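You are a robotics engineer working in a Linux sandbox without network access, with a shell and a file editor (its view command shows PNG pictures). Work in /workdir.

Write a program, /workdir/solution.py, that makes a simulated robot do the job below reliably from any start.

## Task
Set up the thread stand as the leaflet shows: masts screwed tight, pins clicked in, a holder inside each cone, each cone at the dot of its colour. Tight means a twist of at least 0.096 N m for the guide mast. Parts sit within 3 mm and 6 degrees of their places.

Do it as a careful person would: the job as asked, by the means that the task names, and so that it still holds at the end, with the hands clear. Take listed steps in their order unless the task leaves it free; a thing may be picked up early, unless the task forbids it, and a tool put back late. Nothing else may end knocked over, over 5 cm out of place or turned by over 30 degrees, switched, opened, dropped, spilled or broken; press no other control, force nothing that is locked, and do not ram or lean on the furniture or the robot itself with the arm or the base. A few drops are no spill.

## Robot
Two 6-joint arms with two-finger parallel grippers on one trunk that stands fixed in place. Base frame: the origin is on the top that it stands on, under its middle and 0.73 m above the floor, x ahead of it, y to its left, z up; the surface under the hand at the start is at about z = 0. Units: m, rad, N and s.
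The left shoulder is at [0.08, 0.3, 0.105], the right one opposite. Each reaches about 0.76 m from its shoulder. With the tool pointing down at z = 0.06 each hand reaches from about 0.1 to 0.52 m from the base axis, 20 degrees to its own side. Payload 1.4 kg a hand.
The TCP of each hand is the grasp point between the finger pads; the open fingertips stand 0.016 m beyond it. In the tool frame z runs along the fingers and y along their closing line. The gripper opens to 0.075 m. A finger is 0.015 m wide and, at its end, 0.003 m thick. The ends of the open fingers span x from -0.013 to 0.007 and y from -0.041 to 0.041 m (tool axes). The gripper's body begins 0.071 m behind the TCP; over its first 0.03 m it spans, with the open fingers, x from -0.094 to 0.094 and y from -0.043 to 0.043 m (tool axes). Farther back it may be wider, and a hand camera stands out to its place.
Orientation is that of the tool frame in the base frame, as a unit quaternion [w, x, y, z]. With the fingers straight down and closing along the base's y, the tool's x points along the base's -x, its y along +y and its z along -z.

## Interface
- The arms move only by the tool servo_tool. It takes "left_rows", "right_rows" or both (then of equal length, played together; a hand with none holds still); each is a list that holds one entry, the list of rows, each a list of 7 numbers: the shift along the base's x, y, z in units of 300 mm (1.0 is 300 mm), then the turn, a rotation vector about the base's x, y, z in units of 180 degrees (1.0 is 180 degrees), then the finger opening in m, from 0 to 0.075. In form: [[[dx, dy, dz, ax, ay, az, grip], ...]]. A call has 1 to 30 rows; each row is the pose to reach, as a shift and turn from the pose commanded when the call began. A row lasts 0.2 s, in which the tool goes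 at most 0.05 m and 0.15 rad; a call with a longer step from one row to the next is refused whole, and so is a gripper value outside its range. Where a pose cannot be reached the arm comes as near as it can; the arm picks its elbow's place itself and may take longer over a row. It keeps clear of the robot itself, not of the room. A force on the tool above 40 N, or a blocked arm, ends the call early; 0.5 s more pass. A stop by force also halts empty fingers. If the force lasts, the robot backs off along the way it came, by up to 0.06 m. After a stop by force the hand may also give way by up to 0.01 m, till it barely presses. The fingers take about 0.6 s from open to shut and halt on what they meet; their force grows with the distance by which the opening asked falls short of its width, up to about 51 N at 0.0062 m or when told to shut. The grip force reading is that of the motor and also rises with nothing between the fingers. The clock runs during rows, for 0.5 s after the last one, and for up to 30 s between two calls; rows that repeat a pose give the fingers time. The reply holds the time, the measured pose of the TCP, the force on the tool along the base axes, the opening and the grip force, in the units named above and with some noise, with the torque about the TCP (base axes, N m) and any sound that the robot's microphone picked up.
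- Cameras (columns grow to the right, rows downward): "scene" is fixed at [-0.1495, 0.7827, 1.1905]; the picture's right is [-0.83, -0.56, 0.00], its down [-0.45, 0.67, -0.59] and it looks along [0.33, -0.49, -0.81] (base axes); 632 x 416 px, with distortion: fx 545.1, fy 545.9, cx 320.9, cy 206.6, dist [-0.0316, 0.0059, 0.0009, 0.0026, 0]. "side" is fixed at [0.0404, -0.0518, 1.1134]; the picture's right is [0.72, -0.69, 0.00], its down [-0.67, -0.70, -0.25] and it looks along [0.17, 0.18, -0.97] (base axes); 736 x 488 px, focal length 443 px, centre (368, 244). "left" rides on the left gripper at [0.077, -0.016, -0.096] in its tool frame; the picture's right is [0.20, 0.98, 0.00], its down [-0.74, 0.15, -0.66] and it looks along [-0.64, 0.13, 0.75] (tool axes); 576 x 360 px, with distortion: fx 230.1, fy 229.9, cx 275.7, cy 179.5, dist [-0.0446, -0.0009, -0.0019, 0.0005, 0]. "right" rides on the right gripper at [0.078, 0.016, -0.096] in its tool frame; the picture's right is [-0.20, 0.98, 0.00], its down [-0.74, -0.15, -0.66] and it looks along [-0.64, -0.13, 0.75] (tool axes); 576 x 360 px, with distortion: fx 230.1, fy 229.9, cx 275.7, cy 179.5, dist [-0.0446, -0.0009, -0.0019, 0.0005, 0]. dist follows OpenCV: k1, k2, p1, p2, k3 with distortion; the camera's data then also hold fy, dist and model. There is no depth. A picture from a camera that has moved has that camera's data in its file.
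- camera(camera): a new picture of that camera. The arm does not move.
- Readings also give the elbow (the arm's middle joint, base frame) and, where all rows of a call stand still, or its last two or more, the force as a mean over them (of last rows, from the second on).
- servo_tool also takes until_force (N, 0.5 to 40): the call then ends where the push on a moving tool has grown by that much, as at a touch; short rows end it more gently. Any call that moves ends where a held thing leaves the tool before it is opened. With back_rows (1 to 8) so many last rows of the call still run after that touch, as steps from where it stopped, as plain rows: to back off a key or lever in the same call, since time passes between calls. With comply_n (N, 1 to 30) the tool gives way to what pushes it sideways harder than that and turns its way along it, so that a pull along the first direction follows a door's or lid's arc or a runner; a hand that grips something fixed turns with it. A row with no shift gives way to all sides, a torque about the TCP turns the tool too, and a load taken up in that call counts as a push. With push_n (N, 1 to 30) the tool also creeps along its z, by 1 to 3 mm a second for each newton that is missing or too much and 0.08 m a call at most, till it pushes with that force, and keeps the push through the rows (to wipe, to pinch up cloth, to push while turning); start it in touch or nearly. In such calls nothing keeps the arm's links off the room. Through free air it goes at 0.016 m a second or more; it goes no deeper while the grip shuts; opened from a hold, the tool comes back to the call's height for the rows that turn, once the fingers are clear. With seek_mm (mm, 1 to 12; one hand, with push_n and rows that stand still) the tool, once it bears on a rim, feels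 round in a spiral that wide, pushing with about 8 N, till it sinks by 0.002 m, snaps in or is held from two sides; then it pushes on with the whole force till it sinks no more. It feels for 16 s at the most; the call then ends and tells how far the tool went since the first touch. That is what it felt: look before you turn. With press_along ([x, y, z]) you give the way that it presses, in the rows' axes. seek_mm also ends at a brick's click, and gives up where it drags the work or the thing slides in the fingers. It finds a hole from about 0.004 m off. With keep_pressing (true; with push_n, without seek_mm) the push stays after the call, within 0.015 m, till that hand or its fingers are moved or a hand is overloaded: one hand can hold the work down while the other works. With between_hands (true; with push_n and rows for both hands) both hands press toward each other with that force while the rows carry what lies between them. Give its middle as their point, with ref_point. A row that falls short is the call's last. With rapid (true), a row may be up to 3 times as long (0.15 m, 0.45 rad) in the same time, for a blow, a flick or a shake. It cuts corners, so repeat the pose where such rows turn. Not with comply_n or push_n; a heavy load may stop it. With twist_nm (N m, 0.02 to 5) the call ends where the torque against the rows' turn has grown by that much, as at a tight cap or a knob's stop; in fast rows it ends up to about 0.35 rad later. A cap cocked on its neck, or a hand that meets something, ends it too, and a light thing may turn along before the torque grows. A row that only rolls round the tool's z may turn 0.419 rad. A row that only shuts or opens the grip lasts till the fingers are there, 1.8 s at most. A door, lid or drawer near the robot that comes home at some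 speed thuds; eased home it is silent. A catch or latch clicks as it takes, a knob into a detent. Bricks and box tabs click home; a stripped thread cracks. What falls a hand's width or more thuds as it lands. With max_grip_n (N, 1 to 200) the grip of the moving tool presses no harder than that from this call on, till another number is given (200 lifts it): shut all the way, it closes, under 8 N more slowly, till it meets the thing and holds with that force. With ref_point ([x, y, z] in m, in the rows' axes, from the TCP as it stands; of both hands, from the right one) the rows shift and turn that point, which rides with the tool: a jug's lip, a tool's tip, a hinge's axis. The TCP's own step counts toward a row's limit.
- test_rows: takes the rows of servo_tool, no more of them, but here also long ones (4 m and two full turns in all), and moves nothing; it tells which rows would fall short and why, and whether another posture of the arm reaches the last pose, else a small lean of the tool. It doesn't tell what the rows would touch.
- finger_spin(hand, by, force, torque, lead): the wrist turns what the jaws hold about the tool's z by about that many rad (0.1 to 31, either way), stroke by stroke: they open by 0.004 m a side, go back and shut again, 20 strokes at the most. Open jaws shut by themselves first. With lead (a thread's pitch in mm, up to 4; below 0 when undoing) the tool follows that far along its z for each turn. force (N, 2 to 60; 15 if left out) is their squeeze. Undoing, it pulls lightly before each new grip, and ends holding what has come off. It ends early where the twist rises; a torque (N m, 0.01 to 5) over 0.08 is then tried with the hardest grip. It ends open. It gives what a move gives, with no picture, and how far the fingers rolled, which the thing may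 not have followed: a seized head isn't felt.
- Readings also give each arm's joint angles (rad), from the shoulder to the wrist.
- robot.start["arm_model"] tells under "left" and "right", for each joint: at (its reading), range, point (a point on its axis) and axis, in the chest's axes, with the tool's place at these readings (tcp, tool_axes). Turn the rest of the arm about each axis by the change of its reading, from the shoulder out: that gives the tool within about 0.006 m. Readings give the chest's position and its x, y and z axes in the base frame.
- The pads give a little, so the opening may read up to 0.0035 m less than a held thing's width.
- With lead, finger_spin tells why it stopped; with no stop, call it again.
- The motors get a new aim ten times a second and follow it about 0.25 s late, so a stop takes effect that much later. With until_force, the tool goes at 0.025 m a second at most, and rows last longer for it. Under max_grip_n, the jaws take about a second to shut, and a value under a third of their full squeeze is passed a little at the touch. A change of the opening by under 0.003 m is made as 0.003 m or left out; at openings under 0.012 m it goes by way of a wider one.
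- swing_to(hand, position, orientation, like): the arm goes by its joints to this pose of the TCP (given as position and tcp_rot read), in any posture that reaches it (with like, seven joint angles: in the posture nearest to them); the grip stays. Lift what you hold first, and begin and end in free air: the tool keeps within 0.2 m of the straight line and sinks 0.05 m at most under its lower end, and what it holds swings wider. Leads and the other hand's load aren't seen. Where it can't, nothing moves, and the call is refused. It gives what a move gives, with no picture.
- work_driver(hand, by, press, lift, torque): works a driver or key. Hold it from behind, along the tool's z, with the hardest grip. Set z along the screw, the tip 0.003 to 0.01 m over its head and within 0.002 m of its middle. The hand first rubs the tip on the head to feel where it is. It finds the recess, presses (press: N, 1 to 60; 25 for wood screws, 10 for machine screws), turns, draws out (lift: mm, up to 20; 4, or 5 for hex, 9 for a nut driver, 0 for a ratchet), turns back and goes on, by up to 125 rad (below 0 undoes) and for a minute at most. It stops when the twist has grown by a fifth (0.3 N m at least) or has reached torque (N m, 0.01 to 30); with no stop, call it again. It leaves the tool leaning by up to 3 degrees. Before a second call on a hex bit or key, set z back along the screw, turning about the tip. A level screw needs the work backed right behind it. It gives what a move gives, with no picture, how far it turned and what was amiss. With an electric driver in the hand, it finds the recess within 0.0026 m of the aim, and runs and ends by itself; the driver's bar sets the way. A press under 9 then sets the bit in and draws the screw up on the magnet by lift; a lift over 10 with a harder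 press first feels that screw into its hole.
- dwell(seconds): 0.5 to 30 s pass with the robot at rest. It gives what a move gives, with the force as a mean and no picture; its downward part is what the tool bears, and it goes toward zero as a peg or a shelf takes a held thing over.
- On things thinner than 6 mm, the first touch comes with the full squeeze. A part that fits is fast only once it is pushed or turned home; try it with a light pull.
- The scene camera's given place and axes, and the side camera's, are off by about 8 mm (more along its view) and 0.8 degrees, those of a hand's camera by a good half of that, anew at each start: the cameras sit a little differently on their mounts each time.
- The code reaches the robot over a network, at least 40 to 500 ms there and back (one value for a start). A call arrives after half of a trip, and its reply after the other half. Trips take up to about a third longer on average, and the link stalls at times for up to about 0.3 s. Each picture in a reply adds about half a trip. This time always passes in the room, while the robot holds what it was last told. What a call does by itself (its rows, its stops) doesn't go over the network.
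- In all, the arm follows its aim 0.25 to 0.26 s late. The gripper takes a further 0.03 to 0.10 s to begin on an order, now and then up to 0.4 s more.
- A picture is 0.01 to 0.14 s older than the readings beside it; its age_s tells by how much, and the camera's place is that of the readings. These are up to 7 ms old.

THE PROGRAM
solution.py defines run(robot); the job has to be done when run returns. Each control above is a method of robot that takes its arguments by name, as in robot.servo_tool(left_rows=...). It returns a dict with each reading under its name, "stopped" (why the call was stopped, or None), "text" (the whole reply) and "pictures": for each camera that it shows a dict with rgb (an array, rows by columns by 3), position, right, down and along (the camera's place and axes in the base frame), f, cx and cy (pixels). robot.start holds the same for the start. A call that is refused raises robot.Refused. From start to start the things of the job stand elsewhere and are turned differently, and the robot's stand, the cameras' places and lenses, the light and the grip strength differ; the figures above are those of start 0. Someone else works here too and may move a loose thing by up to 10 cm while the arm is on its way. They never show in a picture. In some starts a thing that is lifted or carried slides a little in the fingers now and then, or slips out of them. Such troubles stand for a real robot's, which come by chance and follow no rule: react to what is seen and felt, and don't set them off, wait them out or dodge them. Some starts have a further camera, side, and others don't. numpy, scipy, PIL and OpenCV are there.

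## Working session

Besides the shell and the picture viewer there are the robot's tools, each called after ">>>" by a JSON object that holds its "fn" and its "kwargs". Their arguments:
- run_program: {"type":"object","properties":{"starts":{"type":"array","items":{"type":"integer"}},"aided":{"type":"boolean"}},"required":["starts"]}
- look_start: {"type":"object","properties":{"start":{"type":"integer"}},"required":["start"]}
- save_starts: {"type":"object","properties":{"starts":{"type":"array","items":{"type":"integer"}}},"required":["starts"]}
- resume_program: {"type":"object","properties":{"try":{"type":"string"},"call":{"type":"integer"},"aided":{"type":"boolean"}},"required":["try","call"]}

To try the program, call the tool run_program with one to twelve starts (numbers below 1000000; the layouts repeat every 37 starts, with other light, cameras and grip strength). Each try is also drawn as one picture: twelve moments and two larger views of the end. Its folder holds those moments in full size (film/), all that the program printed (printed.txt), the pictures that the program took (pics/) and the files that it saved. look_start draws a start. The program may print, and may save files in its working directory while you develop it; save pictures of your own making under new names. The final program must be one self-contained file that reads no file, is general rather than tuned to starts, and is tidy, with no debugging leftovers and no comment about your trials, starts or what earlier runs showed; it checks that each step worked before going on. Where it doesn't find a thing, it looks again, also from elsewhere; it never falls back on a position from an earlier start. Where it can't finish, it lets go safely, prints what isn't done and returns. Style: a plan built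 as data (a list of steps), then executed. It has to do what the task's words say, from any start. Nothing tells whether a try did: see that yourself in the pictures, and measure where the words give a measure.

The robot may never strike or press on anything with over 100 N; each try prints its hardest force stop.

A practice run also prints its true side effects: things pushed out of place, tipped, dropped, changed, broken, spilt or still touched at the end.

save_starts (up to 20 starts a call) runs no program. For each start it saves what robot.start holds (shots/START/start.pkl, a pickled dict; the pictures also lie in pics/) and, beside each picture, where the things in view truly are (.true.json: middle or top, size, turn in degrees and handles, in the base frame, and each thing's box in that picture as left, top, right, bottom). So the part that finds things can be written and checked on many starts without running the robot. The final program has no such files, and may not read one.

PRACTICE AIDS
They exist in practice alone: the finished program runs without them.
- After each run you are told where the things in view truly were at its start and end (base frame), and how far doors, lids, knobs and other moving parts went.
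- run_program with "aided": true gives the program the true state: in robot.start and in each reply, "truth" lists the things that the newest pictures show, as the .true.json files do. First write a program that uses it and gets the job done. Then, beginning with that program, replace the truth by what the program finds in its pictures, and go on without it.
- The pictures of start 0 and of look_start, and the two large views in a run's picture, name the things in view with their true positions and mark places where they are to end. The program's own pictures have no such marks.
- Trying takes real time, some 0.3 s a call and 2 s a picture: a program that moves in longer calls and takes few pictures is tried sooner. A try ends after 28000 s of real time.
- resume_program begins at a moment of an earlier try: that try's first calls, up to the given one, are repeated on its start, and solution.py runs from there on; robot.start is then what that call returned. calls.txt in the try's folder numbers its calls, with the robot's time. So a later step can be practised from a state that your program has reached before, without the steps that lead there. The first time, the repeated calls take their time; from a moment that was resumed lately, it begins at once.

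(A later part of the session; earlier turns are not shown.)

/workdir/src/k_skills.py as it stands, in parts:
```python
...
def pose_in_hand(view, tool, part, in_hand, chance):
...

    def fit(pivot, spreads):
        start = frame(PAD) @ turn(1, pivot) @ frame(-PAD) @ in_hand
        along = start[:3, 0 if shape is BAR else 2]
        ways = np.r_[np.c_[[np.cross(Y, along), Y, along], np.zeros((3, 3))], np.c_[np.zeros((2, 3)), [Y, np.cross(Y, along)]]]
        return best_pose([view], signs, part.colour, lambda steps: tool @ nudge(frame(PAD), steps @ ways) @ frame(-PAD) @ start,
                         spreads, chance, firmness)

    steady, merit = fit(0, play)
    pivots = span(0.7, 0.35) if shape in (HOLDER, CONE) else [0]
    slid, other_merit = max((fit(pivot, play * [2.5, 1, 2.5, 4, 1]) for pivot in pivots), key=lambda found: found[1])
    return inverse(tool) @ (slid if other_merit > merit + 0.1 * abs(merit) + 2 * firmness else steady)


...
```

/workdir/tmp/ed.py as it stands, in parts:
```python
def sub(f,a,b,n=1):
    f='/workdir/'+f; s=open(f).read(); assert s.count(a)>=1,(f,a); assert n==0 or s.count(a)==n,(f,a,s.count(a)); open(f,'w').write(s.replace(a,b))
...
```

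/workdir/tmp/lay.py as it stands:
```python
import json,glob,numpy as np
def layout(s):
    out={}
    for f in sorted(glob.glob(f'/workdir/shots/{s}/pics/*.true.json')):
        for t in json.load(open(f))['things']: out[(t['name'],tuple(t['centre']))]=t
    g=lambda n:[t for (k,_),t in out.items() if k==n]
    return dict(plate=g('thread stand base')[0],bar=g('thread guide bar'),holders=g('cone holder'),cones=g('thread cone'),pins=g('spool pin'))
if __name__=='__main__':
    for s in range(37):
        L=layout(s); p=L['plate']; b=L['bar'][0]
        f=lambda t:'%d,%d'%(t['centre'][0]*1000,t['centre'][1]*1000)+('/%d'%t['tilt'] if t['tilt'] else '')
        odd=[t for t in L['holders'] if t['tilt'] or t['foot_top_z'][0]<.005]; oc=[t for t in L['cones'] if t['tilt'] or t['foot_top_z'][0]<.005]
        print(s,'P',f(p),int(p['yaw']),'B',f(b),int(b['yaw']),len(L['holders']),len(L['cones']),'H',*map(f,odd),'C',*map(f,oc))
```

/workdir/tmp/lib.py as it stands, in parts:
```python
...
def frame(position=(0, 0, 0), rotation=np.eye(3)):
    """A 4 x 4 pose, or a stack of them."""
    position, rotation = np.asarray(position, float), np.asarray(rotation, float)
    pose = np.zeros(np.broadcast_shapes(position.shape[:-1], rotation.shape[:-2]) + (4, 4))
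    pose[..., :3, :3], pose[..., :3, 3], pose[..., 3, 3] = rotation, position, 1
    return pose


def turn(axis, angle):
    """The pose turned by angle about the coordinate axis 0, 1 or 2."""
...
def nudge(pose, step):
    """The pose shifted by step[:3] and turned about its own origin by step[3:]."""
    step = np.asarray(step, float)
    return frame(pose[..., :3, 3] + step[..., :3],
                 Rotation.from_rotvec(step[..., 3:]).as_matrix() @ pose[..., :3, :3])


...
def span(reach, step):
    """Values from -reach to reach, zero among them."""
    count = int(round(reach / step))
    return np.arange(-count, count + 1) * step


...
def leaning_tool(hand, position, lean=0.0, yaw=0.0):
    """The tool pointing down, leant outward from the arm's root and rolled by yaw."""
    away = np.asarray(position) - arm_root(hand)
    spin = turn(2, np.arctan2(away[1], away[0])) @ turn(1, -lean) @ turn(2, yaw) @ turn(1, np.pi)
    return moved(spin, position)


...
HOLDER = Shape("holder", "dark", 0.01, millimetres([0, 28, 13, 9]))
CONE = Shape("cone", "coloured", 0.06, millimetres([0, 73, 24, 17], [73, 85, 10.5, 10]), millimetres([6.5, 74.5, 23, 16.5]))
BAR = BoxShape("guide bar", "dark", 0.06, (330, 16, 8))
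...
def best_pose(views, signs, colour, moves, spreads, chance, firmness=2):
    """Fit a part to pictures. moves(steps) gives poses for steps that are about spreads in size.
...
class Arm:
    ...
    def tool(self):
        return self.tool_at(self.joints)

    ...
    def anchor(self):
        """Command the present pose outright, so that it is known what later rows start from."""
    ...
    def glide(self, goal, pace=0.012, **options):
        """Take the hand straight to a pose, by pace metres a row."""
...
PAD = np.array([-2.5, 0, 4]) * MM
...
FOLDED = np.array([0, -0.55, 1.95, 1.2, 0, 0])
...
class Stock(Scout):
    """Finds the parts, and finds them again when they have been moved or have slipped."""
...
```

```bash
cd /workdir; cat tmp/dev.py tmp/trace.py tmp/ed.py build.sh tmp/lg.sh tmp/par.sh; cat tmp/dry2.py; cat tmp/r1.py; ls runs
```

```text
import pickle,time,sys,resource
np.set_printoptions(precision=1,suppress=True,linewidth=200)
rad=np.radians
import builtins
def log(*a):
    with open('log.txt','a') as f: builtins.print(*a,file=f)
NV=[0]
_look=Scout.look
def look(s,arm):
    t=time.process_time(); d=s.locator.doubt(arm.hand,arm.stance); n=len(s.views); v=_look(s,arm); lo=s.locator
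    pickle.dump(dict(raw=v.raw.astype(np.uint8),depth=v.depth.astype(np.float16),focal=v.focal,centre=v.centre,dist=v.dist,pose=v.pose,tool=v.pose@inverse(lo.mount(arm.hand)),hand=arm.hand,plate=lo.plate,mat=lo.mat,white=s.eyes.whites.get(arm.hand),opening=arm.stance.opening,t=arm.reply['t'],ok=v in s.views,dots=s.eyes.dot_colours,stance=dict(arm.stance.__dict__),parts=[(p.shape.name,p.pose,p.colour) for p in s.world.parts],held=arm.held and (arm.held.shape.name,arm.in_hand,arm.held.colour)),open(f'v{NV[0]:03d}.pkl','wb'))
    log(f'  v{NV[0]} {arm.hand[0]} t{arm.reply["t"]:.0f} eye',np.round(v.eye*1000).astype(int),f'doubt {d*1000:.0f}>{lo.doubt(arm.hand,arm.stance)*1000:.1f} plate {v.plate_met}/{v.plate_seen} mat {v.mat_met}/{v.mat_seen}','' if v in s.views else 'UNPOSED'); NV[0]+=1
    try: truths(s,arm)
    except Exception as e: log('   truth?',repr(e))
    return v
Scout.look=look
TP=[None]
def truths(s,arm):
    T=getattr(RB[0],'truth',None) or []; T=T['things'] if isinstance(T,dict) else T
    for t in T:
        if t['name']=='thread stand base': TP[0]=level_pose(*t['centre'][:2],rad(t['yaw']+90),PLATE_TOP)
    if TP[0] is None or not arm.held: return
    m=carry(inverse(s.locator.plate),carry(arm.tool@arm.in_hand,arm.held.shape.middle))
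    near=[(t['name'].split()[-1],mm(carry(inverse(TP[0]),np.array(t['centre']))),t['tilt']) for t in T if t['name']!='thread stand base']
    log('      truth: held believed',mm(m),*[f'{n}{np.round(c)}t{tl}' for n,c,tl in near if length(c[:2]-mm(m)[:2])<25])
def words(r): return [l for l in r['text'].split('\n') if l and not l.startswith(('t:','left_','right_','chest')) and 'joints allow' not in l and 'stops so far' not in l]
_read=Arm.read
def read(s,r):
    w=words(r) if r is not s.robot.start else 0
    if w or r['stopped']: log('    !',s.hand[0],r['t'],r['stopped'],w)
    return _read(s,r)
Arm.read=read

# ---- tracing and checkpoints
import os,traceback
def mm(v): return np.round(np.asarray(v)*1000,1)
def pstr(p): return f'{p.shape.name}{mm(p.foot)} ax{np.round(p.axis*100)}'+('' if p.colour is None else f' hue{np.degrees(np.angle(p.colour)):.0f}')+f' s{p.sureness:.2f}'
class Counted:
    def __init__(s,robot): s.r=robot; s.n=0; s.start=robot.start; s.Refused=robot.Refused; s.t=0
    def __getattr__(s,name):
        f=getattr(s.r,name)
        def g(**k):
            s.n+=1; r=f(**k); s.t=r.get('t',s.t); s.truth=r.get('truth'); return r
        return g
IDS={sh.name:sh for sh in(MAST,PIN,HOLDER,CONE,BAR,RACK)}; IDS.update({f'{sh.name}{i}':p for sh in SEATS for i,p in enumerate(SEATS[sh])}); RIDS={id(v):k for k,v in IDS.items()}
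def save(job,name,extra):
    class P(pickle.Pickler):
        def persistent_id(s,o):
            if isinstance(o,Counted): return 'robot'
            if isinstance(o,View): return ('view',{k:(v.astype(np.float16) if k=='depth' else v) for k,v in o.__dict__.items() if k in('raw','depth','focal','centre','dist','pose')},o.white)
            if isinstance(o,type) and o.__name__ in CLS: return ('cls',o.__name__)
            return RIDS.get(id(o))
    with open(name,'wb') as f: P(f).dump((job,extra))
CLS=[k for k,v in list(globals().items()) if isinstance(v,type) and v.__module__==View.__module__]
def restore(name,robot):
    class U(pickle.Unpickler):
        def persistent_load(s,k):
            if k=='robot': return robot
            if isinstance(k,tuple) and k[0]=='cls': return globals()[k[1]]
            if isinstance(k,tuple):
                v=View.__new__(View); v.__dict__.update(k[1]); v.depth=v.depth.astype(np.float32); v.white=k[2]; return v
            return IDS[k]
    return U(open(name,'rb')).load()
RB=[None]
def wrap(cls,name,before=None,after=None):
    f=getattr(cls,name)
    def g(s,*a,**k):
        if before: log(f'  [{RB[0].n} t{RB[0].t:.0f}] {name}',before(s,*a,**k))
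        t=time.process_time(); r=f(s,*a,**k)
        if after: log(f'    {name} ->',after(s,r,*a,**k),f'({time.process_time()-t:.1f}s)')
        return r
    setattr(cls,name,g)
def lean(g): return round(float(np.degrees(np.arctan2(-g[2,0],-g[2,2]))))
def tw(a,b):
    d=twist(a,b); return f'{mm(d[:3])} {np.round(np.degrees(d[3:]),1)}'
def hstr(arm): 
    h=arm.in_hand; ax=h[:3,0 if arm.held.shape is BAR else 2]
    return f'foot{mm(h[:3,3])} ax{np.round(ax*100,1)} w{arm.stance.opening*1000:.1f}'
exec(open('/workdir/tmp/trace.py').read())
CFG=eval(open('/workdir/tmp/cfg.txt').read())
def run(robot):
    robot=RB[0]=Counted(robot); first=0; t0=time.time()
    if CFG.get('resume'):
        job,(first,robot.n,NV[0])=restore('/workdir/runs/'+CFG['resume'],robot)
        for a in job.arms.values():
            if 'lag' in a.__dict__: a.lags=np.tile(a.__dict__.pop('lag'),(2,1))*.85; a.lags_seen=np.zeros((2,6))
            for k,v in dict(clear_level=None).items(): a.__dict__.setdefault(k,v)
        job.finder.world=job.world
    else: job=Job(robot)
    undone=[]
    said=set()
    def pr(*a):
        log('!!!',*a); k=str(a).split(': ')[-1]
        if k not in said and len(said)<8 or a[0]=='undone': said.add(k); builtins.print(f't{robot.t:.0f}',*a)
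    globals()['print']=pr
    if CFG.get('exp'):
        exec(open('/workdir/tmp/'+CFG['exp']).read(),globals()); return experiment(job)
    for i,step in list(enumerate(PLAN))[first:CFG.get('last',99)]:
        log(f'== {i} {step.words} call {robot.n} t{robot.t:.0f} real {time.time()-t0:.0f} cpu {time.process_time():.0f} mem {resource.getrusage(0).ru_maxrss//1024}')
        if i and CFG.get('save',1): save(job,f'ck{i:02d}_{robot.n}.pkl',(i,robot.n,NV[0]))
        try: ok=job.carry_out(step)
        except Exception: pr(traceback.format_exc()[-900:]); return
        if not ok:
            undone.append(step.words)
            if CFG.get('halt',1): break
        if i==0:
            for p in job.world.parts: log('   part',pstr(p))
    log(f'== end call {robot.n} t{robot.t:.0f} real {time.time()-t0:.0f}')
    for p in job.world.parts: log('   part',pstr(p))
    pr('undone',undone,'calls',robot.n,'real',round(time.time()-t0))
wrap(Stock,'add',lambda s,p:pstr(p)); wrap(Stock,'lose',lambda s,p:pstr(p))
wrap(Stock,'inspect',lambda s,p,*a:pstr(p),lambda s,r,p,*a:f'{len(r)} {pstr(p)}')
wrap(Stock,'refind',None,lambda s,r,p,*a:f'{r} {pstr(p)}')
wrap(Planner,'first_leg',None,lambda s,r,p,g:f'{r.arm.hand} lean {lean(r.grip)} at {mm(carry(r.grip,PAD))} to {mm(r.place.now(s.locator)[:3,3])} {"goal" if r.place is g else "stop"}')
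wrap(Fitter,'watch',None,lambda s,r,a,p,v:pstr(p))
wrap(Fitter,'pick',lambda s,a,p,*r:a.hand+' '+pstr(p),lambda s,r,a,*x:hstr(a))
wrap(Fitter,'close',None,lambda s,r,a,w,q:f'w {a.stance.opening*1000:.1f} of {w*1000:.1f}')
wrap(Arm,'settle',None,lambda s,r,*a:f'{r*1000:.1f}')
wrap(Fitter,'regard',lambda s,a,*x:hstr(a),lambda s,r,a,*x:hstr(a))
wrap(Fitter,'put',lambda s,a,p:a.hand,lambda s,r,a,p:f'off {mm(s.offset(a,p))} {tw(p.now(s.locator),a.tool@a.in_hand)[-22:]}')
wrap(Fitter,'touch_off',None,lambda s,r,a,p:hstr(a))
wrap(Fitter,'click',None,lambda s,r,a:f'foot {mm((a.tool@a.in_hand)[:3,3])}')
wrap(Fitter,'release',lambda s,a,p,*r:f'off {mm(s.offset(a,p))}')
wrap(Fitter,'screw',lambda s,m:'')
wrap(Planner,'screwing',None,lambda s,r,m:f'{r[0].hand} lean {lean(r[1][0])} n {len(r[1])} door {r[2]}')
_follow=Arm.follow
def follow(s,path,*a,**k):
    r=_follow(s,path,*a,**k); who=sys._getframe(1).f_code.co_name; who2=sys._getframe(2).f_code.co_name
    if who in('dab','click') or who2=='lower' and who=='glide': log(f'      {who} foot',mm(carry(inverse(s.locator.plate),(s.tool@s.in_hand)[:3,3])),'aim',mm(carry(inverse(s.locator.plate),(s.tool_at(path[-1])@s.in_hand)[:3,3])),'F',r[s.hand+'_ft_force'])
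    if who=='stroke': log(f'      stroke w{s.stance.opening*1000:.1f} M',np.round(np.array(r[s.hand+'_moment'])*100),'miss',tw(s.tool_at(path[-1]),s.tool))
    return r
Arm.follow=follow
def sub(f,a,b,n=1):
    f='/workdir/'+f; s=open(f).read(); assert s.count(a)>=1,(f,a); assert n==0 or s.count(a)==n,(f,a,s.count(a)); open(f,'w').write(s.replace(a,b))
def between(f,a,b,new):
    f='/workdir/'+f; s=open(f).read(); i=s.index(a); j=s.index(b,i) if b else len(s); open(f,'w').write(s[:i]+new+s[j:])
#!/bin/bash
# usage: build.sh [extra dev file]
cd /workdir; cat src/[a-z]_*.py > tmp/lib.py; cat tmp/lib.py "$@" | sed -e :a -e '/^\n*$/{$d;N;ba' -e '}' > solution.py
#!/bin/bash
# lg.sh RUN from to [grep -v pattern]: part of a log
awk -v a="== $2 " -v b="== $3 " 'index($0,a)==1{p=1} index($0,b)==1{p=0} p' /workdir/runs/$1*/log.txt | grep -v "^   part" | grep -Ev "${4:-NOTHING}" | sed -E 's/ +/ /g; s/\[ /[/g; s/ \([0-9.]+s\)//; s/ ax\[-?0\. -?0\. 100\.\]//' | cut -c1-150
#!/bin/bash
export OMP_NUM_THREADS=1 OPENBLAS_NUM_THREADS=1
A=(); B=(); i=0; for n in "$@"; do if ((i++%2)); then A+=($n); else B+=($n); fi; done
python3 /workdir/tmp/dry2.py ${A[@]} > /tmp/d0.txt 2>&1 & python3 /workdir/tmp/dry2.py ${B[@]} > /tmp/d1.txt 2>&1; wait; cat /tmp/d0.txt /tmp/d1.txt | python3 /workdir/tmp/short.py
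# kinematic dry run of the whole job on true layouts: python3 dry2.py start...
import sys; args=sys.argv[1:]; sys.argv=sys.argv[:1]
exec(open('/workdir/tmp/dry.py').read()); globals().update({k:v for k,v in G.items() if k not in('R','run','__name__')})
def stock(s,rounds=0):
    if s.world.parts: return
    lo=s.locator; M=lo.mat; F=s.finder; s.eyes.dot_colours=np.arange(5)+1j
    s.add(Part(BAR,M@frame([.06,0,.008])@turn(2,np.pi/2),sureness=1)); s.add(Part(RACK,M@frame([.09,-.315,0])@turn(2,np.pi/2),WOOD,sureness=1))
    for y in(-.07,.07): s.add(Part(MAST,M@frame([.125,y,0]),sureness=1))
    perm=s.chance.permutation(5)
    for sh,name in((HOLDER,'holders'),(CONE,'cones')):
        for i,t in enumerate(L[name]):
            A=turn(2,np.pi if 0<t['tilt']<40 else np.random.default_rng(SEED).uniform(0,7))@turn(1,np.radians(t['tilt'])) if t['tilt'] else np.eye(4)
            s.add(Part(sh,F.rested(sh,np.array([t['centre']]),A[None])[0],s.eyes.dot_colours[perm[i]] if sh is CONE else None,sureness=1))
def survey(s):
    take_in(s.eyes,View(s.robot.st['pictures']['left']),'left',s.arms['left'].stance); s.eyes.whites['right']=np.ones(3); s.world.mat_known=True; stock(s); s.lid=TALLEST_LOOSE
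    for a in s.arms.values(): a.anchor(); a.glide(leaning_tool(a.hand,a.tool[:3,3]+[-.06,0,.08],.35),.02); a.rest=FOLDED
    for a in s.arms.values(): s.choose_rest(a)
G['STIFFNESS']=G['STIFFNESS']*1e3; Stock.survey=survey; Stock.take_stock=stock; Stock.refind=lambda *a:True; Stock.look=lambda s,a: type('V',(),dict(pose=s.locator.camera(a.hand,a.stance),eye=s.locator.camera(a.hand,a.stance)[:3,3]))
_to=Fitter.touch_off
def touch_off(s,arm,seat):
    h=arm.in_hand; _to(s,arm,seat); arm.take(arm.held,h)
Fitter.touch_off=touch_off
Fitter.watch=lambda *a:0; Fitter.regard=lambda *a:0; Fitter.click=lambda *a:0
def close(s,arm,w,q): arm.hold(1,w)
Fitter.close=close
_r=R.reply
def reply(s):
    r=_r(s); 
    for h in s.T: r[h+'_moment']=[0,0,1. if s.g[h]<.02 else 0]
    return r
R.reply=reply
_pick=Fitter.pick; OUT=[]
def pick(s,arm,part,grip,v):
    OUT.append(f"{part.shape.name[0].upper() if part.upright else part.shape.name[0]}{arm.hand[0]}{np.degrees(np.arctan2(-grip[2,0],-grip[2,2])):.0f}"); _pick(s,arm,part,grip,v)
Fitter.pick=pick
_rel=Fitter.release
def release(s,arm,place,*a): OUT[-1]+='' if place.on_plate and arm.held.shape is not PIN or a and a[0] else '~'; _rel(s,arm,place,*a)
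Fitter.release=release
_sc=Planner.screwing
def screwing(s,m):
    a,g,d=_sc(s,m); OUT.append(f"[{a.hand[0]}{np.degrees(np.arctan2(-g[0,2,0],-g[0,2,2])):.0f}/{len(g)-1}]"); return a,g,d
Planner.screwing=screwing
if os.environ.get('ODD'):
    _i=Job.install
    def install(s,attempt,shape,rank):
        if shape in(MAST,PIN) or shape is not BAR and rank<4:
            seat=s.seat(shape,rank); P=[p for p in s.parts(shape) if not p.fastened]; p=max(P,key=lambda p:p.axis[2]); odd=[q for q in P if q is not p]
            if shape is CONE:
                c=s.eyes.dot_colours[SEATS[CONE].index(seat)]; o=s.parts(CONE,c)[0]; o.colour,p.colour=p.colour,c
            p.seat=seat; p.local=seat.pose; p.pose=seat.now(s.locator); p.fastened=True; return
        if shape is not BAR: _i(s,attempt,shape,rank)
    for st in PLAN:
        if st.action is _i: st.action=install
for n in args:
    L=lay.layout(int(n)%37); SEED=int(n); t=time.time(); r=R(int(n)%37); OUT.clear(); G['print']=lambda *a: OUT.append('!'+a[0]) if 'set up' not in a[0] else 0
    G['run'](r); print(n,'calls',r.n,'cpu',round(time.time()-t),*OUT,flush=True)
# offline regard on logged in-hand views: r1.py RUN kind
from dv import *
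SH={s.name:s for s in(MAST,PIN,HOLDER,CONE,BAR)}; nums=lambda s:[float(x) for x in re.findall(r'-?\d+\.?\d*',s)]
for d in sorted(glob.glob(f'/workdir/runs/{sys.argv[1]}*/log.txt')):
    L=open(d).read().split('\n'); out=[]
    for i,l in enumerate(L):
        if '] regard foot' in l and L[i+1].startswith('  v'):
            n=int(L[i+1].split()[0][1:]); v=load(f'{d[:-7]}v{n:03d}.pkl')
            if v.held[0]!=sys.argv[2]: continue
            S=SH[v.held[0]]; v.depth[:]=0; v.depth[3:-3,3:-3]=9
            for hull in hand_hulls(v.opening): v.hide_hull(carry(v.tool,hull),4)
            h=pose_in_hand(v,v.tool,Part(S,None,v.held[2]),v.held[1],np.random.default_rng(0)); P=inverse(v.plate)@v.tool
            dm=(carry(P@h,S.middle)-carry(P@v.held[1],S.middle))*1000; df=((P@h)-(P@v.held[1]))[:3,3]*1000; t=re.search(S.name+r'(\[.*?\])t(\d+)',L[i+2])
            tb=np.array(nums(t[1]))-nums(L[i+2])[:3] if t else None
            print(d[-10:-8],n,'foot',df,'mid',dm,'tilt %.0f'%np.degrees(np.arccos((P@h)[2,2])),'| T-B',tb,t and t[2])
003_start12
004_start12
004_start13
004_start49
005_start12
006_start12
006_start13
007_start12
008_start12
009_start12
010_start12
011_start12
012_start12
013_start12
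014_start12
015_start12
016_start12
017_start12
018_start12
019_start12
020_start12
021_start12
022_start12
023_start12
024_start12
025_start12
026_start12
027_start0
027_start19
027_start3
027_start8
028_start0
028_start19
028_start8
029_start12
030_start12
031_start13
031_start25
032_start38
032_start40
032_start42
032_start45
032_start50
032_start57
032_start62
032_start73
033_start50
034_start50
```

```bash
cd /workdir; ./build.sh tmp/dev.py; echo "dict(halt=0)" > tmp/cfg.txt; cd tmp; cat dv.py | head -30; time python3 r1.py 032 holder | sed -E 's/ +/ /g; s/\[ /[/g' | cut -c1-130
```

```text
import sys,pickle,glob,time; sys.path.insert(0,'/workdir/tmp')
from lib import *
np.set_printoptions(precision=1,suppress=True,linewidth=200)
def load(f):
    d=pickle.load(open(f,'rb')); R=d['pose'][:3,:3]
    v=View(dict(rgb=d['raw'],f=d['focal'][0],fy=d['focal'][1],cx=d['centre'][0],cy=d['centre'][1],dist=d['dist'],position=d['pose'][:3,3],right=R[:,0],down=R[:,1],along=R[:,2]))
    if d['white'] is not None: v.white=d['white']
    for k in d:
        if k not in('raw','focal','centre','dist','pose'): setattr(v,k,d[k])
    if 'depth' in d: v.depth=d['depth'].astype(np.float32)
    else:
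        for hull in hand_hulls(v.opening): v.hide_hull(carry(v.tool,hull),4)
    return v
def views(run): return [load(f) for f in sorted(glob.glob(f'/workdir/runs/{run}*/v*.pkl'))]
def crop(v,centre,w,h,sc,pts=(),gamma=.8,cols=((0,255,0),(0,0,255),(255,128,0),(0,255,255))):
    c=v.project(np.array(centre)) if len(centre)==3 else np.array(centre,float); o=c-[w/2,h/2]
    M=np.array([[sc,0,-o[0]*sc],[0,sc,-o[1]*sc]],float); im=cv2.warpAffine(np.ascontiguousarray((255*(v.raw[...,::-1]/255)**gamma).astype(np.uint8)),M,(int(w*sc),int(h*sc)),flags=cv2.INTER_CUBIC)
    for P,col in zip(pts,itertools.cycle(cols)):
        if len(P):
            for u in (v.project(np.array(P))-o)*sc: cv2.circle(im,(int(round(u[0]*8)),int(round(u[1]*8))),8,col,-1,cv2.LINE_AA,3)
    return im
def sheet(ims,cols,out='/workdir/tmp/m.png'):
    h=max(i.shape[0] for i in ims); w=max(i.shape[1] for i in ims); ims=[cv2.copyMakeBorder(i,0,h-i.shape[0]+2,0,w-i.shape[1]+2,0) for i in ims]
    while len(ims)%cols: ims.append(ims[0]*0)
    cv2.imwrite(out,np.vstack([np.hstack(ims[i:i+cols]) for i in range(0,len(ims),cols)]))
def rings(T,rz,n=24): return carry(T,np.concatenate([circle(n)*r+Z*z for r,z in rz]))
import lay,re
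def truth(run,V=None):
    """true things in the run's world frame: name, centre, tilt, yaw"""
    V=V or views(run); s=int(re.search(r'start(\d+)',glob.glob(f'/workdir/runs/{run}*')[0])[1]); L=lay.layout(s%37); v=V[-1]; b=L['bar'][0]; p=L['plate']
42 62 foot [0.2 0.2 -0.1] mid [0.2 0.2 -0.1] tilt 0 | T-B [-0.7 1. 0.1] 1
42 67 foot [0.7 -0.3 3.6] mid [0.8 -0.4 3.6] tilt 1 | T-B [0.3 -0.7 3.3] 1
42 68 foot [2.9 -1.5 1.1] mid [0. 0.2 0.7] tilt 14 | T-B [-8.6 4.5 0.7] 38
42 69 foot [4.1 -2.4 1.4] mid [0.8 -0.4 0.9] tilt 16 | T-B [-8.1 4. 0.2] 39
42 70 foot [5.5 -3.2 2.4] mid [1.3 -0.7 1.6] tilt 19 | T-B [-8.7 4.2 0. ] 40
42 71 foot [-0.1 0.1 0. ] mid [-0.1 0.1 0. ] tilt 0 | T-B [-9.8 4.6 -1.1] 45
42 72 foot [0.6 -0.5 -0.7] mid [-0.7 0.3 -0.8] tilt 6 | T-B [-8.6 4.9 0.8] 40
42 73 foot [0.4 -0.2 1.5] mid [0.4 -0.1 1.5] tilt 1 | T-B [-7.8 4.1 0.8] 41
42 74 foot [0.2 0. 0.6] mid [0.2 0.1 0.6] tilt 0 | T-B [-9.7 5.1 0.2] 41
42 79 foot [0.3 -0.1 0. ] mid [0.2 0. 0. ] tilt 0 | T-B [0.3 -0.8 0.7] 1
42 84 foot [-0.5 0.3 0.3] mid [-0.4 0.3 0.3] tilt 0 | T-B [-1.4 2.3 0.1] 0
50 54 foot [-1.1 0.1 2.9] mid [-0.5 -0.1 2.8] tilt 4 | T-B [-0.7 -0.1 5.4] 1
50 59 foot [0.2 0. -0.2] mid [0.2 0. -0.2] tilt 1 | T-B [0.4 1.2 -0.5] 1
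50 64 foot [-0.1 0.2 1.2] mid [-0.5 -0.2 1.2] tilt 2 | T-B [0.7 0.4 4.3] 1
50 69 foot [0.8 -0.1 -2.9] mid [0.6 0. -2.9] tilt 1 | T-B [2.1 -0.4 -0.5] 1
50 74 foot [0.1 -0.6 0.1] mid [-0.3 -0.1 0.1] tilt 2 | T-B [-0.2 1.5 -1. ] 3
57 53 foot [5.1 8.7 6.1] mid [0.5 0.6 2.5] tilt 42 | T-B [-0.9 1.3 3.3] 1
57 58 foot [0.1 -0.2 -0.5] mid [0.1 -0.2 -0.5] tilt 0 | T-B [0.4 -0.2 0.6] 1
57 59 foot [-2.7 3.1 -2.9] mid [0.7 -0.6 -3.8] tilt 21 | T-B [5.5 -3.9 -0.8] 25
57 60 foot [-3.5 3.6 0.3] mid [1.2 -1.7 -1.5] tilt 30 | T-B [3.4 -3.6 -0.2] 31
57 61 foot [-3.7 4. 0.4] mid [1.1 -1.7 -1.7] tilt 32 | T-B [4.5 -3.5 0.7] 33
57 62 foot [-7. 4.9 2.7] mid [-0.3 -2.1 -1.1] tilt 44 | T-B [3.7 -6.6 0.8] 38
57 63 foot [-5.2 3.6 3.7] mid [1.6 -3.7 -0.5] tilt 45 | T-B [4.9 -7.3 0.5] 41
57 64 foot [-5.4 3.7 2.7] mid [1.3 -3.6 -1. ] tilt 43 | T-B [4.5 -7. 0.4] 41
57 65 foot [-4. 1.6 2.8] mid [2.7 -5.7 -1.2] tilt 44 | T-B [5.1 -7.9 1.4] 46
57 66 foot [0.1 -0.1 -0. ] mid [0. -0. -0.] tilt 1 | T-B [5.7 -9.2 -0.3] 46
57 67 foot [4.9 -4.9 1.4] mid [0.6 -0.5 -0.1] tilt 26 | T-B [3.9 -6.2 1.4] 46
57 68 foot [5.3 -5.1 1. ] mid [0.8 -0.7 -0.5] tilt 27 | T-B [4.4 -7.5 1.4] 46
57 69 foot [7.5 -7.5 2.1] mid [1. -1.1 -1.2] tilt 40 | T-B [4.6 -8.7 0.6] 47
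57 70 foot [-4.7 5.6 1.9] mid [-0.5 -3. -1.7] tilt 42 | T-B [0.9 -8.5 1.8] 42
57 71 foot [-2.1 0.5 4. ] mid [2. -7.6 0.7] tilt 40 | T-B [1.3 -9.9 2.4] 43
57 72 foot [5.6 -9.4 2.1] mid [0.9 -1.1 -1.6] tilt 42 | T-B [1.8 -9.6 2. ] 44
57 73 foot [-5.7 3.8 2.8] mid [-0.8 -4.5 -1.1] tilt 44 | T-B [0.5 -9. 2. ] 45
57 74 foot [-3.5 2.7 2.9] mid [0.9 -5.7 -0.8] tilt 42 | T-B [1. -8.8 1.8] 44
57 75 foot [-6.3 6.2 1.1] mid [-1.8 -2.2 -2.6] tilt 42 | T-B [0.6 -7.8 1.2] 44
62 79 foot [1. -1.5 -0.5] mid [0.9 -1.7 -0.5] tilt 2 | T-B [1.4 -2.4 -0.3] 2
62 84 foot [-1.4 0.8 -0.2] mid [-1.5 0.9 -0.2] tilt 1 | T-B [-2.2 0.6 0.8] 2
62 89 foot [1.7 -1. 0.2] mid [1.6 -1.1 0.2] tilt 1 | T-B [1.7 -1.2 -0.3] 1
62 94 foot [-0. -0. -0.3] mid [0. -0.1 -0.3] tilt 0 | T-B [-0.3 0.4 -0.5] 0
73 54 foot [-0.7 2. -1.3] mid [-0.4 0.5 -1.4] tilt 6 | T-B [0.6 0. -4.1] 6
73 59 foot [-0.2 -0. -0. ] mid [-0.2 0. -0. ] tilt 0 | T-B [-0.8 -0.6 0.4] 1
73 64 foot [-2.1 -0.8 -2.8] mid [-2.1 -0.9 -2.8] tilt 1 | T-B [-2.3 -1.7 -2.6] 1
73 78 foot [0.3 0.7 0.4] mid [0.3 0.7 0.4] tilt 1 | T-B [0.9 1.2 -0.5] 3
73 83 foot [-0.8 0.3 0.4] mid [-0.7 0.3 0.4] tilt 1 | T-B [-0.9 0.8 0.6] 0
real	0m8.578s
user	0m12.943s
sys	0m0.116s
```

```bash
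cd /workdir; for d in runs/03[12]_start*; do echo $d; grep -nE "left the tool|thud" $d/log.txt | cut -c1-200; grep -E "^!!!" $d/log.txt | cut -c1-110 | uniq | head -5; done; ls runs/032_start73 | grep -v "^v" | head -40
```

```text
runs/031_start13
!!! put a holder on its pin (1 of 5): the holder is not in its seat
!!! put a holder on its pin (1 of 5): the holder does not find its seat
!!! put a holder on its pin (3 of 5): the holder is not in its seat
!!! put a holder on its pin (3 of 5): something is no longer where it was
!!! put a holder on its pin (4 of 5): something is no longer where it was
runs/031_start25
!!! put the guide bar on the masts (1 of 1): the guide bar does not find its seat
!!! undone [] calls 689 real 2018
runs/032_start38
runs/032_start40
!!! find the base plate and the parts: the left hand's camera does not find the base plate
!!! find the base plate and the parts: the right hand cannot reach that far
!!! find the base plate and the parts: the left hand cannot reach that far
!!! screw a mast tight (1 of 2): no mast for this seat is found
!!! screw a mast tight (2 of 2): no mast for this seat is found
runs/032_start42
!!! put a holder on its pin (2 of 5): the holder does not find its seat
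!!! put a holder on its pin (3 of 5): the holder does not find its seat
!!! put a cone at its dot (3 of 5): what the cone goes on is not in its place
!!! put a cone at its dot (4 of 5): what the cone goes on is not in its place
!!! undone ['put a holder on its pin (2 of 5)', 'put a cone at its dot (3 of 5)', 'put a cone at its dot (4 of
runs/032_start45
runs/032_start50
!!! undone [] calls 651 real 2729
runs/032_start57
853:    ! l 1739.0 None ['heard: thud']
!!! put a holder on its pin (2 of 5): the holder does not find its seat
!!! put a holder on its pin (3 of 5): the holder does not find its seat
!!! put a holder on its pin (4 of 5): the holder does not find its seat
!!! put a holder on its pin (5 of 5): the holder cannot be set down as it is held
!!! put a cone at its dot (1 of 5): what the cone goes on is not in its place
runs/032_start62
347:    ! r 954.5 stopped in row 15 (right hand): the held thing left the tool; the commanded pose is now the measured one ['heard: thud', 'stopped in row 15 (right hand): the held thing left the tool
!!! click a pin in (1 of 5): the pin does not find its seat
!!! click a pin in (5 of 5): the pin has slipped out of the fingers
!!! click a pin in (5 of 5): the fingers did not close on the part
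!!! put a holder on its pin (5 of 5): what the holder goes on is not in its place
!!! put a cone at its dot (1 of 5): what the cone goes on is not in its place
runs/032_start73
557:    ! r 1289.0 stopped in row 7 (right hand): the held thing left the tool; the commanded pose is now the measured one ['stopped in row 7 (right hand): the held thing left the tool; the commanded 
!!! screw a mast tight (2 of 2): the mast does not find its seat
!!! put a holder on its pin (4 of 5): something is no longer where it was
!!! put a holder on its pin (5 of 5): the holder has slipped out of the fingers
!!! put a holder on its pin (5 of 5): the holder is no longer where it was
!!! put a holder on its pin (5 of 5): no grasp brings the holder to its seat
calls.txt
ck01_57.pkl
ck02_159.pkl
ck03_254.pkl
ck04_290.pkl
ck05_316.pkl
ck06_348.pkl
ck07_373.pkl
ck08_397.pkl
ck09_424.pkl
ck10_459.pkl
ck11_481.pkl
ck12_524.pkl
ck13_604.pkl
ck14_604.pkl
ck15_636.pkl
ck16_666.pkl
ck17_687.pkl
ck18_712.pkl
ck19_738.pkl
film
film.png
log.txt
pics
printed.txt
solution.py
```

```bash
cd /workdir; cat tmp/dry.py tmp/short.py; python3 - <<'E'
import sys; sys.path.insert(0,'tmp')
import lay
for s in range(37):
    L=lay.layout(s)
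    for k in('holders','cones'):
        for t in L[k]:
            if t['tilt']>3 and (k=='holders' or s in(9,26)): print(s,k,[round(x*1000) for x in t['centre']],t['tilt'],t['yaw'])
E
```

```text
# kinematic dry run of solution.py on true layouts: python3 dry.py start...
import sys,os,pickle,runpy,numpy as np,time
sys.path.insert(0,'/workdir/tmp'); import lay
from scipy.spatial.transform import Rotation
os.makedirs('/tmp/dry',exist_ok=True); os.chdir('/tmp/dry')
G=runpy.run_path('/workdir/tmp/lib.py'); G=G['run'].__globals__
class R:
    class Refused(Exception): pass
    def __init__(s,n):
        s.st=pickle.load(open(f'/workdir/shots/{n}/start.pkl','rb')); s.T={h:G['read_pose'](s.st,h) for h in('left','right')}; s.g={h:.075 for h in s.T}; s.t=0; s.n=0; s.start=s.reply()
    def reply(s):
        r=dict(s.st,stopped=None,text='t:',t=s.t); s.n+=1
        for h,T in s.T.items():
            x=Rotation.from_matrix(T[:3,:3]).as_quat(); r[h+'_position']=T[:3,3].tolist(); r[h+'_tcp_rot']=[x[3],*x[:3]]; r[h+'_grip_width']=s.g[h]
        return r
    def servo_tool(s,**k):
        for h in s.T:
            if h+'_rows' in k: r=np.array(k[h+'_rows'][0]); s.T[h]=G['nudge'](s.T[h],r[-1,:6]*([.3]*3+[np.pi]*3)); s.g[h]=r[-1,6]; s.t+=.2*len(r)+.7
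        return s.reply()
    def swing_to(s,hand,position,orientation,like): return s.reply()
    def dwell(s,**k): return s.reply()
    def camera(s,camera): return dict(pictures=s.st['pictures'])
def take_in(s,view,hand,stance,*a):
    lo=s.locator; p=L['plate']; b=L['bar'][0]; lo.state[lo.at['plate']]=[*p['centre'][:2],np.radians(p['yaw']+90)]
    lo.mat=G['level_pose'](*b['centre'][:2],np.radians(b['yaw']+90),.009)@G['frame']([-.06,0,0]); s.whites[hand]=np.ones(3)
    view.pose=lo.camera(hand,stance); view.plate_seen=view.plate_met=view.mat_seen=view.mat_met=0; return True
G['Eyes'].take_in=take_in; G['Locator'].centre_mat=lambda *a:0; G['FRICTION_LAG']*=1e-3
for n in sys.argv[1:]:
    L=lay.layout(int(n)); t=time.time(); r=R(int(n)); G['run'](r); print('start',n,'calls',r.n,'t',round(r.t),'cpu',round(time.time()-t))
import sys,re
for l in sorted(sys.stdin,key=lambda l:int(l.split()[0]) if (l.split() or [""])[0].isdigit() else 99):
    l=re.sub(r'![^!:]*: ','!',l).replace('the ','').replace(' arm finds no free way','-noway').replace('no grasp brings','nograsp').replace(' to its seat','')
    l=re.sub(r'(![^!]*?)\1+',r'\1x',l); print(l.rstrip()[:300])
0 holders [121, -381, 18] 24 44.0
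2 holders [172, -336, 18] 25 74.0
9 holders [104, -190, 11] 96 -62.0
9 cones [112, 458, 47] 15 -8.0
15 holders [156, -229, 11] 96 101.0
26 cones [577, 406, 20] 95 88.0
28 holders [170, -323, 12] 96 -47.0
30 holders [158, -351, 11] 96 -84.0
```

```bash
cd /workdir/tmp; cat > /tmp/p.py <<'E'
from ed import *
sub('tmp/dry2.py',"""    for a in s.arms.values(): a.anchor(); a.glide(leaning_tool(a.hand,a.tool[:3,3]+[-.06,0,.08],.35),.02); a.rest=FOLDED
""","")
sub('tmp/dry2.py',"Stock.survey=survey;","Stock.survey=survey; Stock.get_bearings=lambda s:0;")
sub('src/k_skills.py',"""
    def fit(pivot, spreads):
        start = frame(PAD) @ turn(1, pivot) @ frame(-PAD) @ in_hand
        along = start[:3, 0 if shape is BAR else 2]
        ways = np.r_[np.c_[[np.cross(Y, along), Y, along], np.zeros((3, 3))], np.c_[np.zeros((2, 3)), [Y, np.cross(Y, along)]]]
        return best_pose([view], signs, part.colour, lambda steps: tool @ nudge(frame(PAD), steps @ ways) @ frame(-PAD) @ start,
                         spreads, chance, firmness)

    steady, merit = fit(0, play)
    pivots = span(0.7, 0.35) if shape in (HOLDER, CONE) else [0]
    slid, other_merit = max((fit(pivot, play * [2.5, 1, 2.5, 4, 1]) for pivot in pivots), key=lambda found: found[1])
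""","""    along = in_hand[:3, 0 if shape is BAR else 2]
    ways = np.r_[np.c_[[np.cross(Y, along), Y, along], np.zeros((3, 3))], np.c_[np.zeros((2, 3)), [Y, np.cross(Y, along)]]]

    def moves(steps):
        return tool @ nudge(frame(PAD), steps @ ways) @ frame(-PAD) @ in_hand

    (steady, merit), (slid, other_merit) = (best_pose([view], signs, part.colour, moves, spreads, chance, firmness)
                                            for spreads in (play, play * [2.5, 1, 2.5, 3, 1]))
""")
E
PYTHONPATH=. python3 /tmp/p.py; cd ..; ./build.sh tmp/dev.py; cd tmp; python3 r1.py 032 holder | sed -E 's/ +/ /g; s/\[ /[/g' | cut -c1-130 | awk '$NF<10'; time ODD=1 ./par.sh 0 2 9 15 28 30 26
```

```text
42 62 foot [0.2 0.2 -0.1] mid [0.2 0.2 -0.1] tilt 0 | T-B [-0.7 1. 0.1] 1
42 67 foot [0.7 -0.3 3.6] mid [0.8 -0.4 3.6] tilt 1 | T-B [0.3 -0.7 3.3] 1
42 79 foot [0.3 -0.1 0. ] mid [0.2 0. 0. ] tilt 0 | T-B [0.3 -0.8 0.7] 1
42 84 foot [-0.5 0.3 0.3] mid [-0.4 0.3 0.3] tilt 0 | T-B [-1.4 2.3 0.1] 0
50 54 foot [-1.1 0.1 2.9] mid [-0.5 -0.1 2.8] tilt 4 | T-B [-0.7 -0.1 5.4] 1
50 59 foot [0.2 0. -0.2] mid [0.2 0. -0.2] tilt 1 | T-B [0.4 1.2 -0.5] 1
50 64 foot [-0.1 0.2 1.2] mid [-0.5 -0.2 1.2] tilt 2 | T-B [0.7 0.4 4.3] 1
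50 69 foot [0.8 -0.1 -2.9] mid [0.6 0. -2.9] tilt 1 | T-B [2.1 -0.4 -0.5] 1
50 74 foot [0.1 -0.6 0.1] mid [-0.3 -0.1 0.1] tilt 2 | T-B [-0.2 1.5 -1. ] 3
57 53 foot [-0. -0.1 -0. ] mid [-0.1 -0.2 -0. ] tilt 1 | T-B [-0.9 1.3 3.3] 1
57 58 foot [0.1 -0.2 -0.5] mid [0.1 -0.2 -0.5] tilt 0 | T-B [0.4 -0.2 0.6] 1
62 79 foot [1. -1.5 -0.5] mid [0.9 -1.7 -0.5] tilt 2 | T-B [1.4 -2.4 -0.3] 2
62 84 foot [-1.4 0.8 -0.2] mid [-1.5 0.9 -0.2] tilt 1 | T-B [-2.2 0.6 0.8] 2
62 89 foot [1.7 -1. 0.2] mid [1.6 -1.1 0.2] tilt 1 | T-B [1.7 -1.2 -0.3] 1
62 94 foot [-0. -0. -0.3] mid [0. -0.1 -0.3] tilt 0 | T-B [-0.3 0.4 -0.5] 0
73 54 foot [-0.7 1.7 -2.2] mid [-0.4 0.1 -2.2] tilt 6 | T-B [0.6 0. -4.1] 6
73 59 foot [-0.2 -0. -0. ] mid [-0.2 0. -0. ] tilt 0 | T-B [-0.8 -0.6 0.4] 1
73 64 foot [-2.1 -0.8 -2.8] mid [-2.1 -0.9 -2.8] tilt 1 | T-B [-2.3 -1.7 -2.6] 1
73 78 foot [0.3 0.7 0.4] mid [0.3 0.7 0.4] tilt 1 | T-B [0.9 1.2 -0.5] 3
73 83 foot [-0.8 0.3 0.4] mid [-0.7 0.3 0.4] tilt 1 | T-B [-0.9 0.8 0.6] 0
0 calls 47 cpu 20 !nograsp holder xcl-92~ cl66 !put a holder on its pin (5 of 5)
2 calls 31 cpu 11 !nograsp holder xCl0 !put a holder on its pin (5 of 5)
9 calls 31 cpu 48 !nograsp holder xCl34 !put a holder on its pin (5 of 5)
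15 calls 33 cpu 48 !nograsp holder xcl-54 !put a holder on its pin (5 of 5)
26 calls 29 cpu 30 Hr0 !nograsp cone x!put a cone at its dot (5 of 5)
28 calls 32 cpu 43 !nograsp holder xCl0 !put a holder on its pin (5 of 5)
30 calls 32 cpu 39 !nograsp holder xcl66 !put a holder on its pin (5 of 5)
real	2m21.764s
user	3m56.374s
sys	0m1.302s
```

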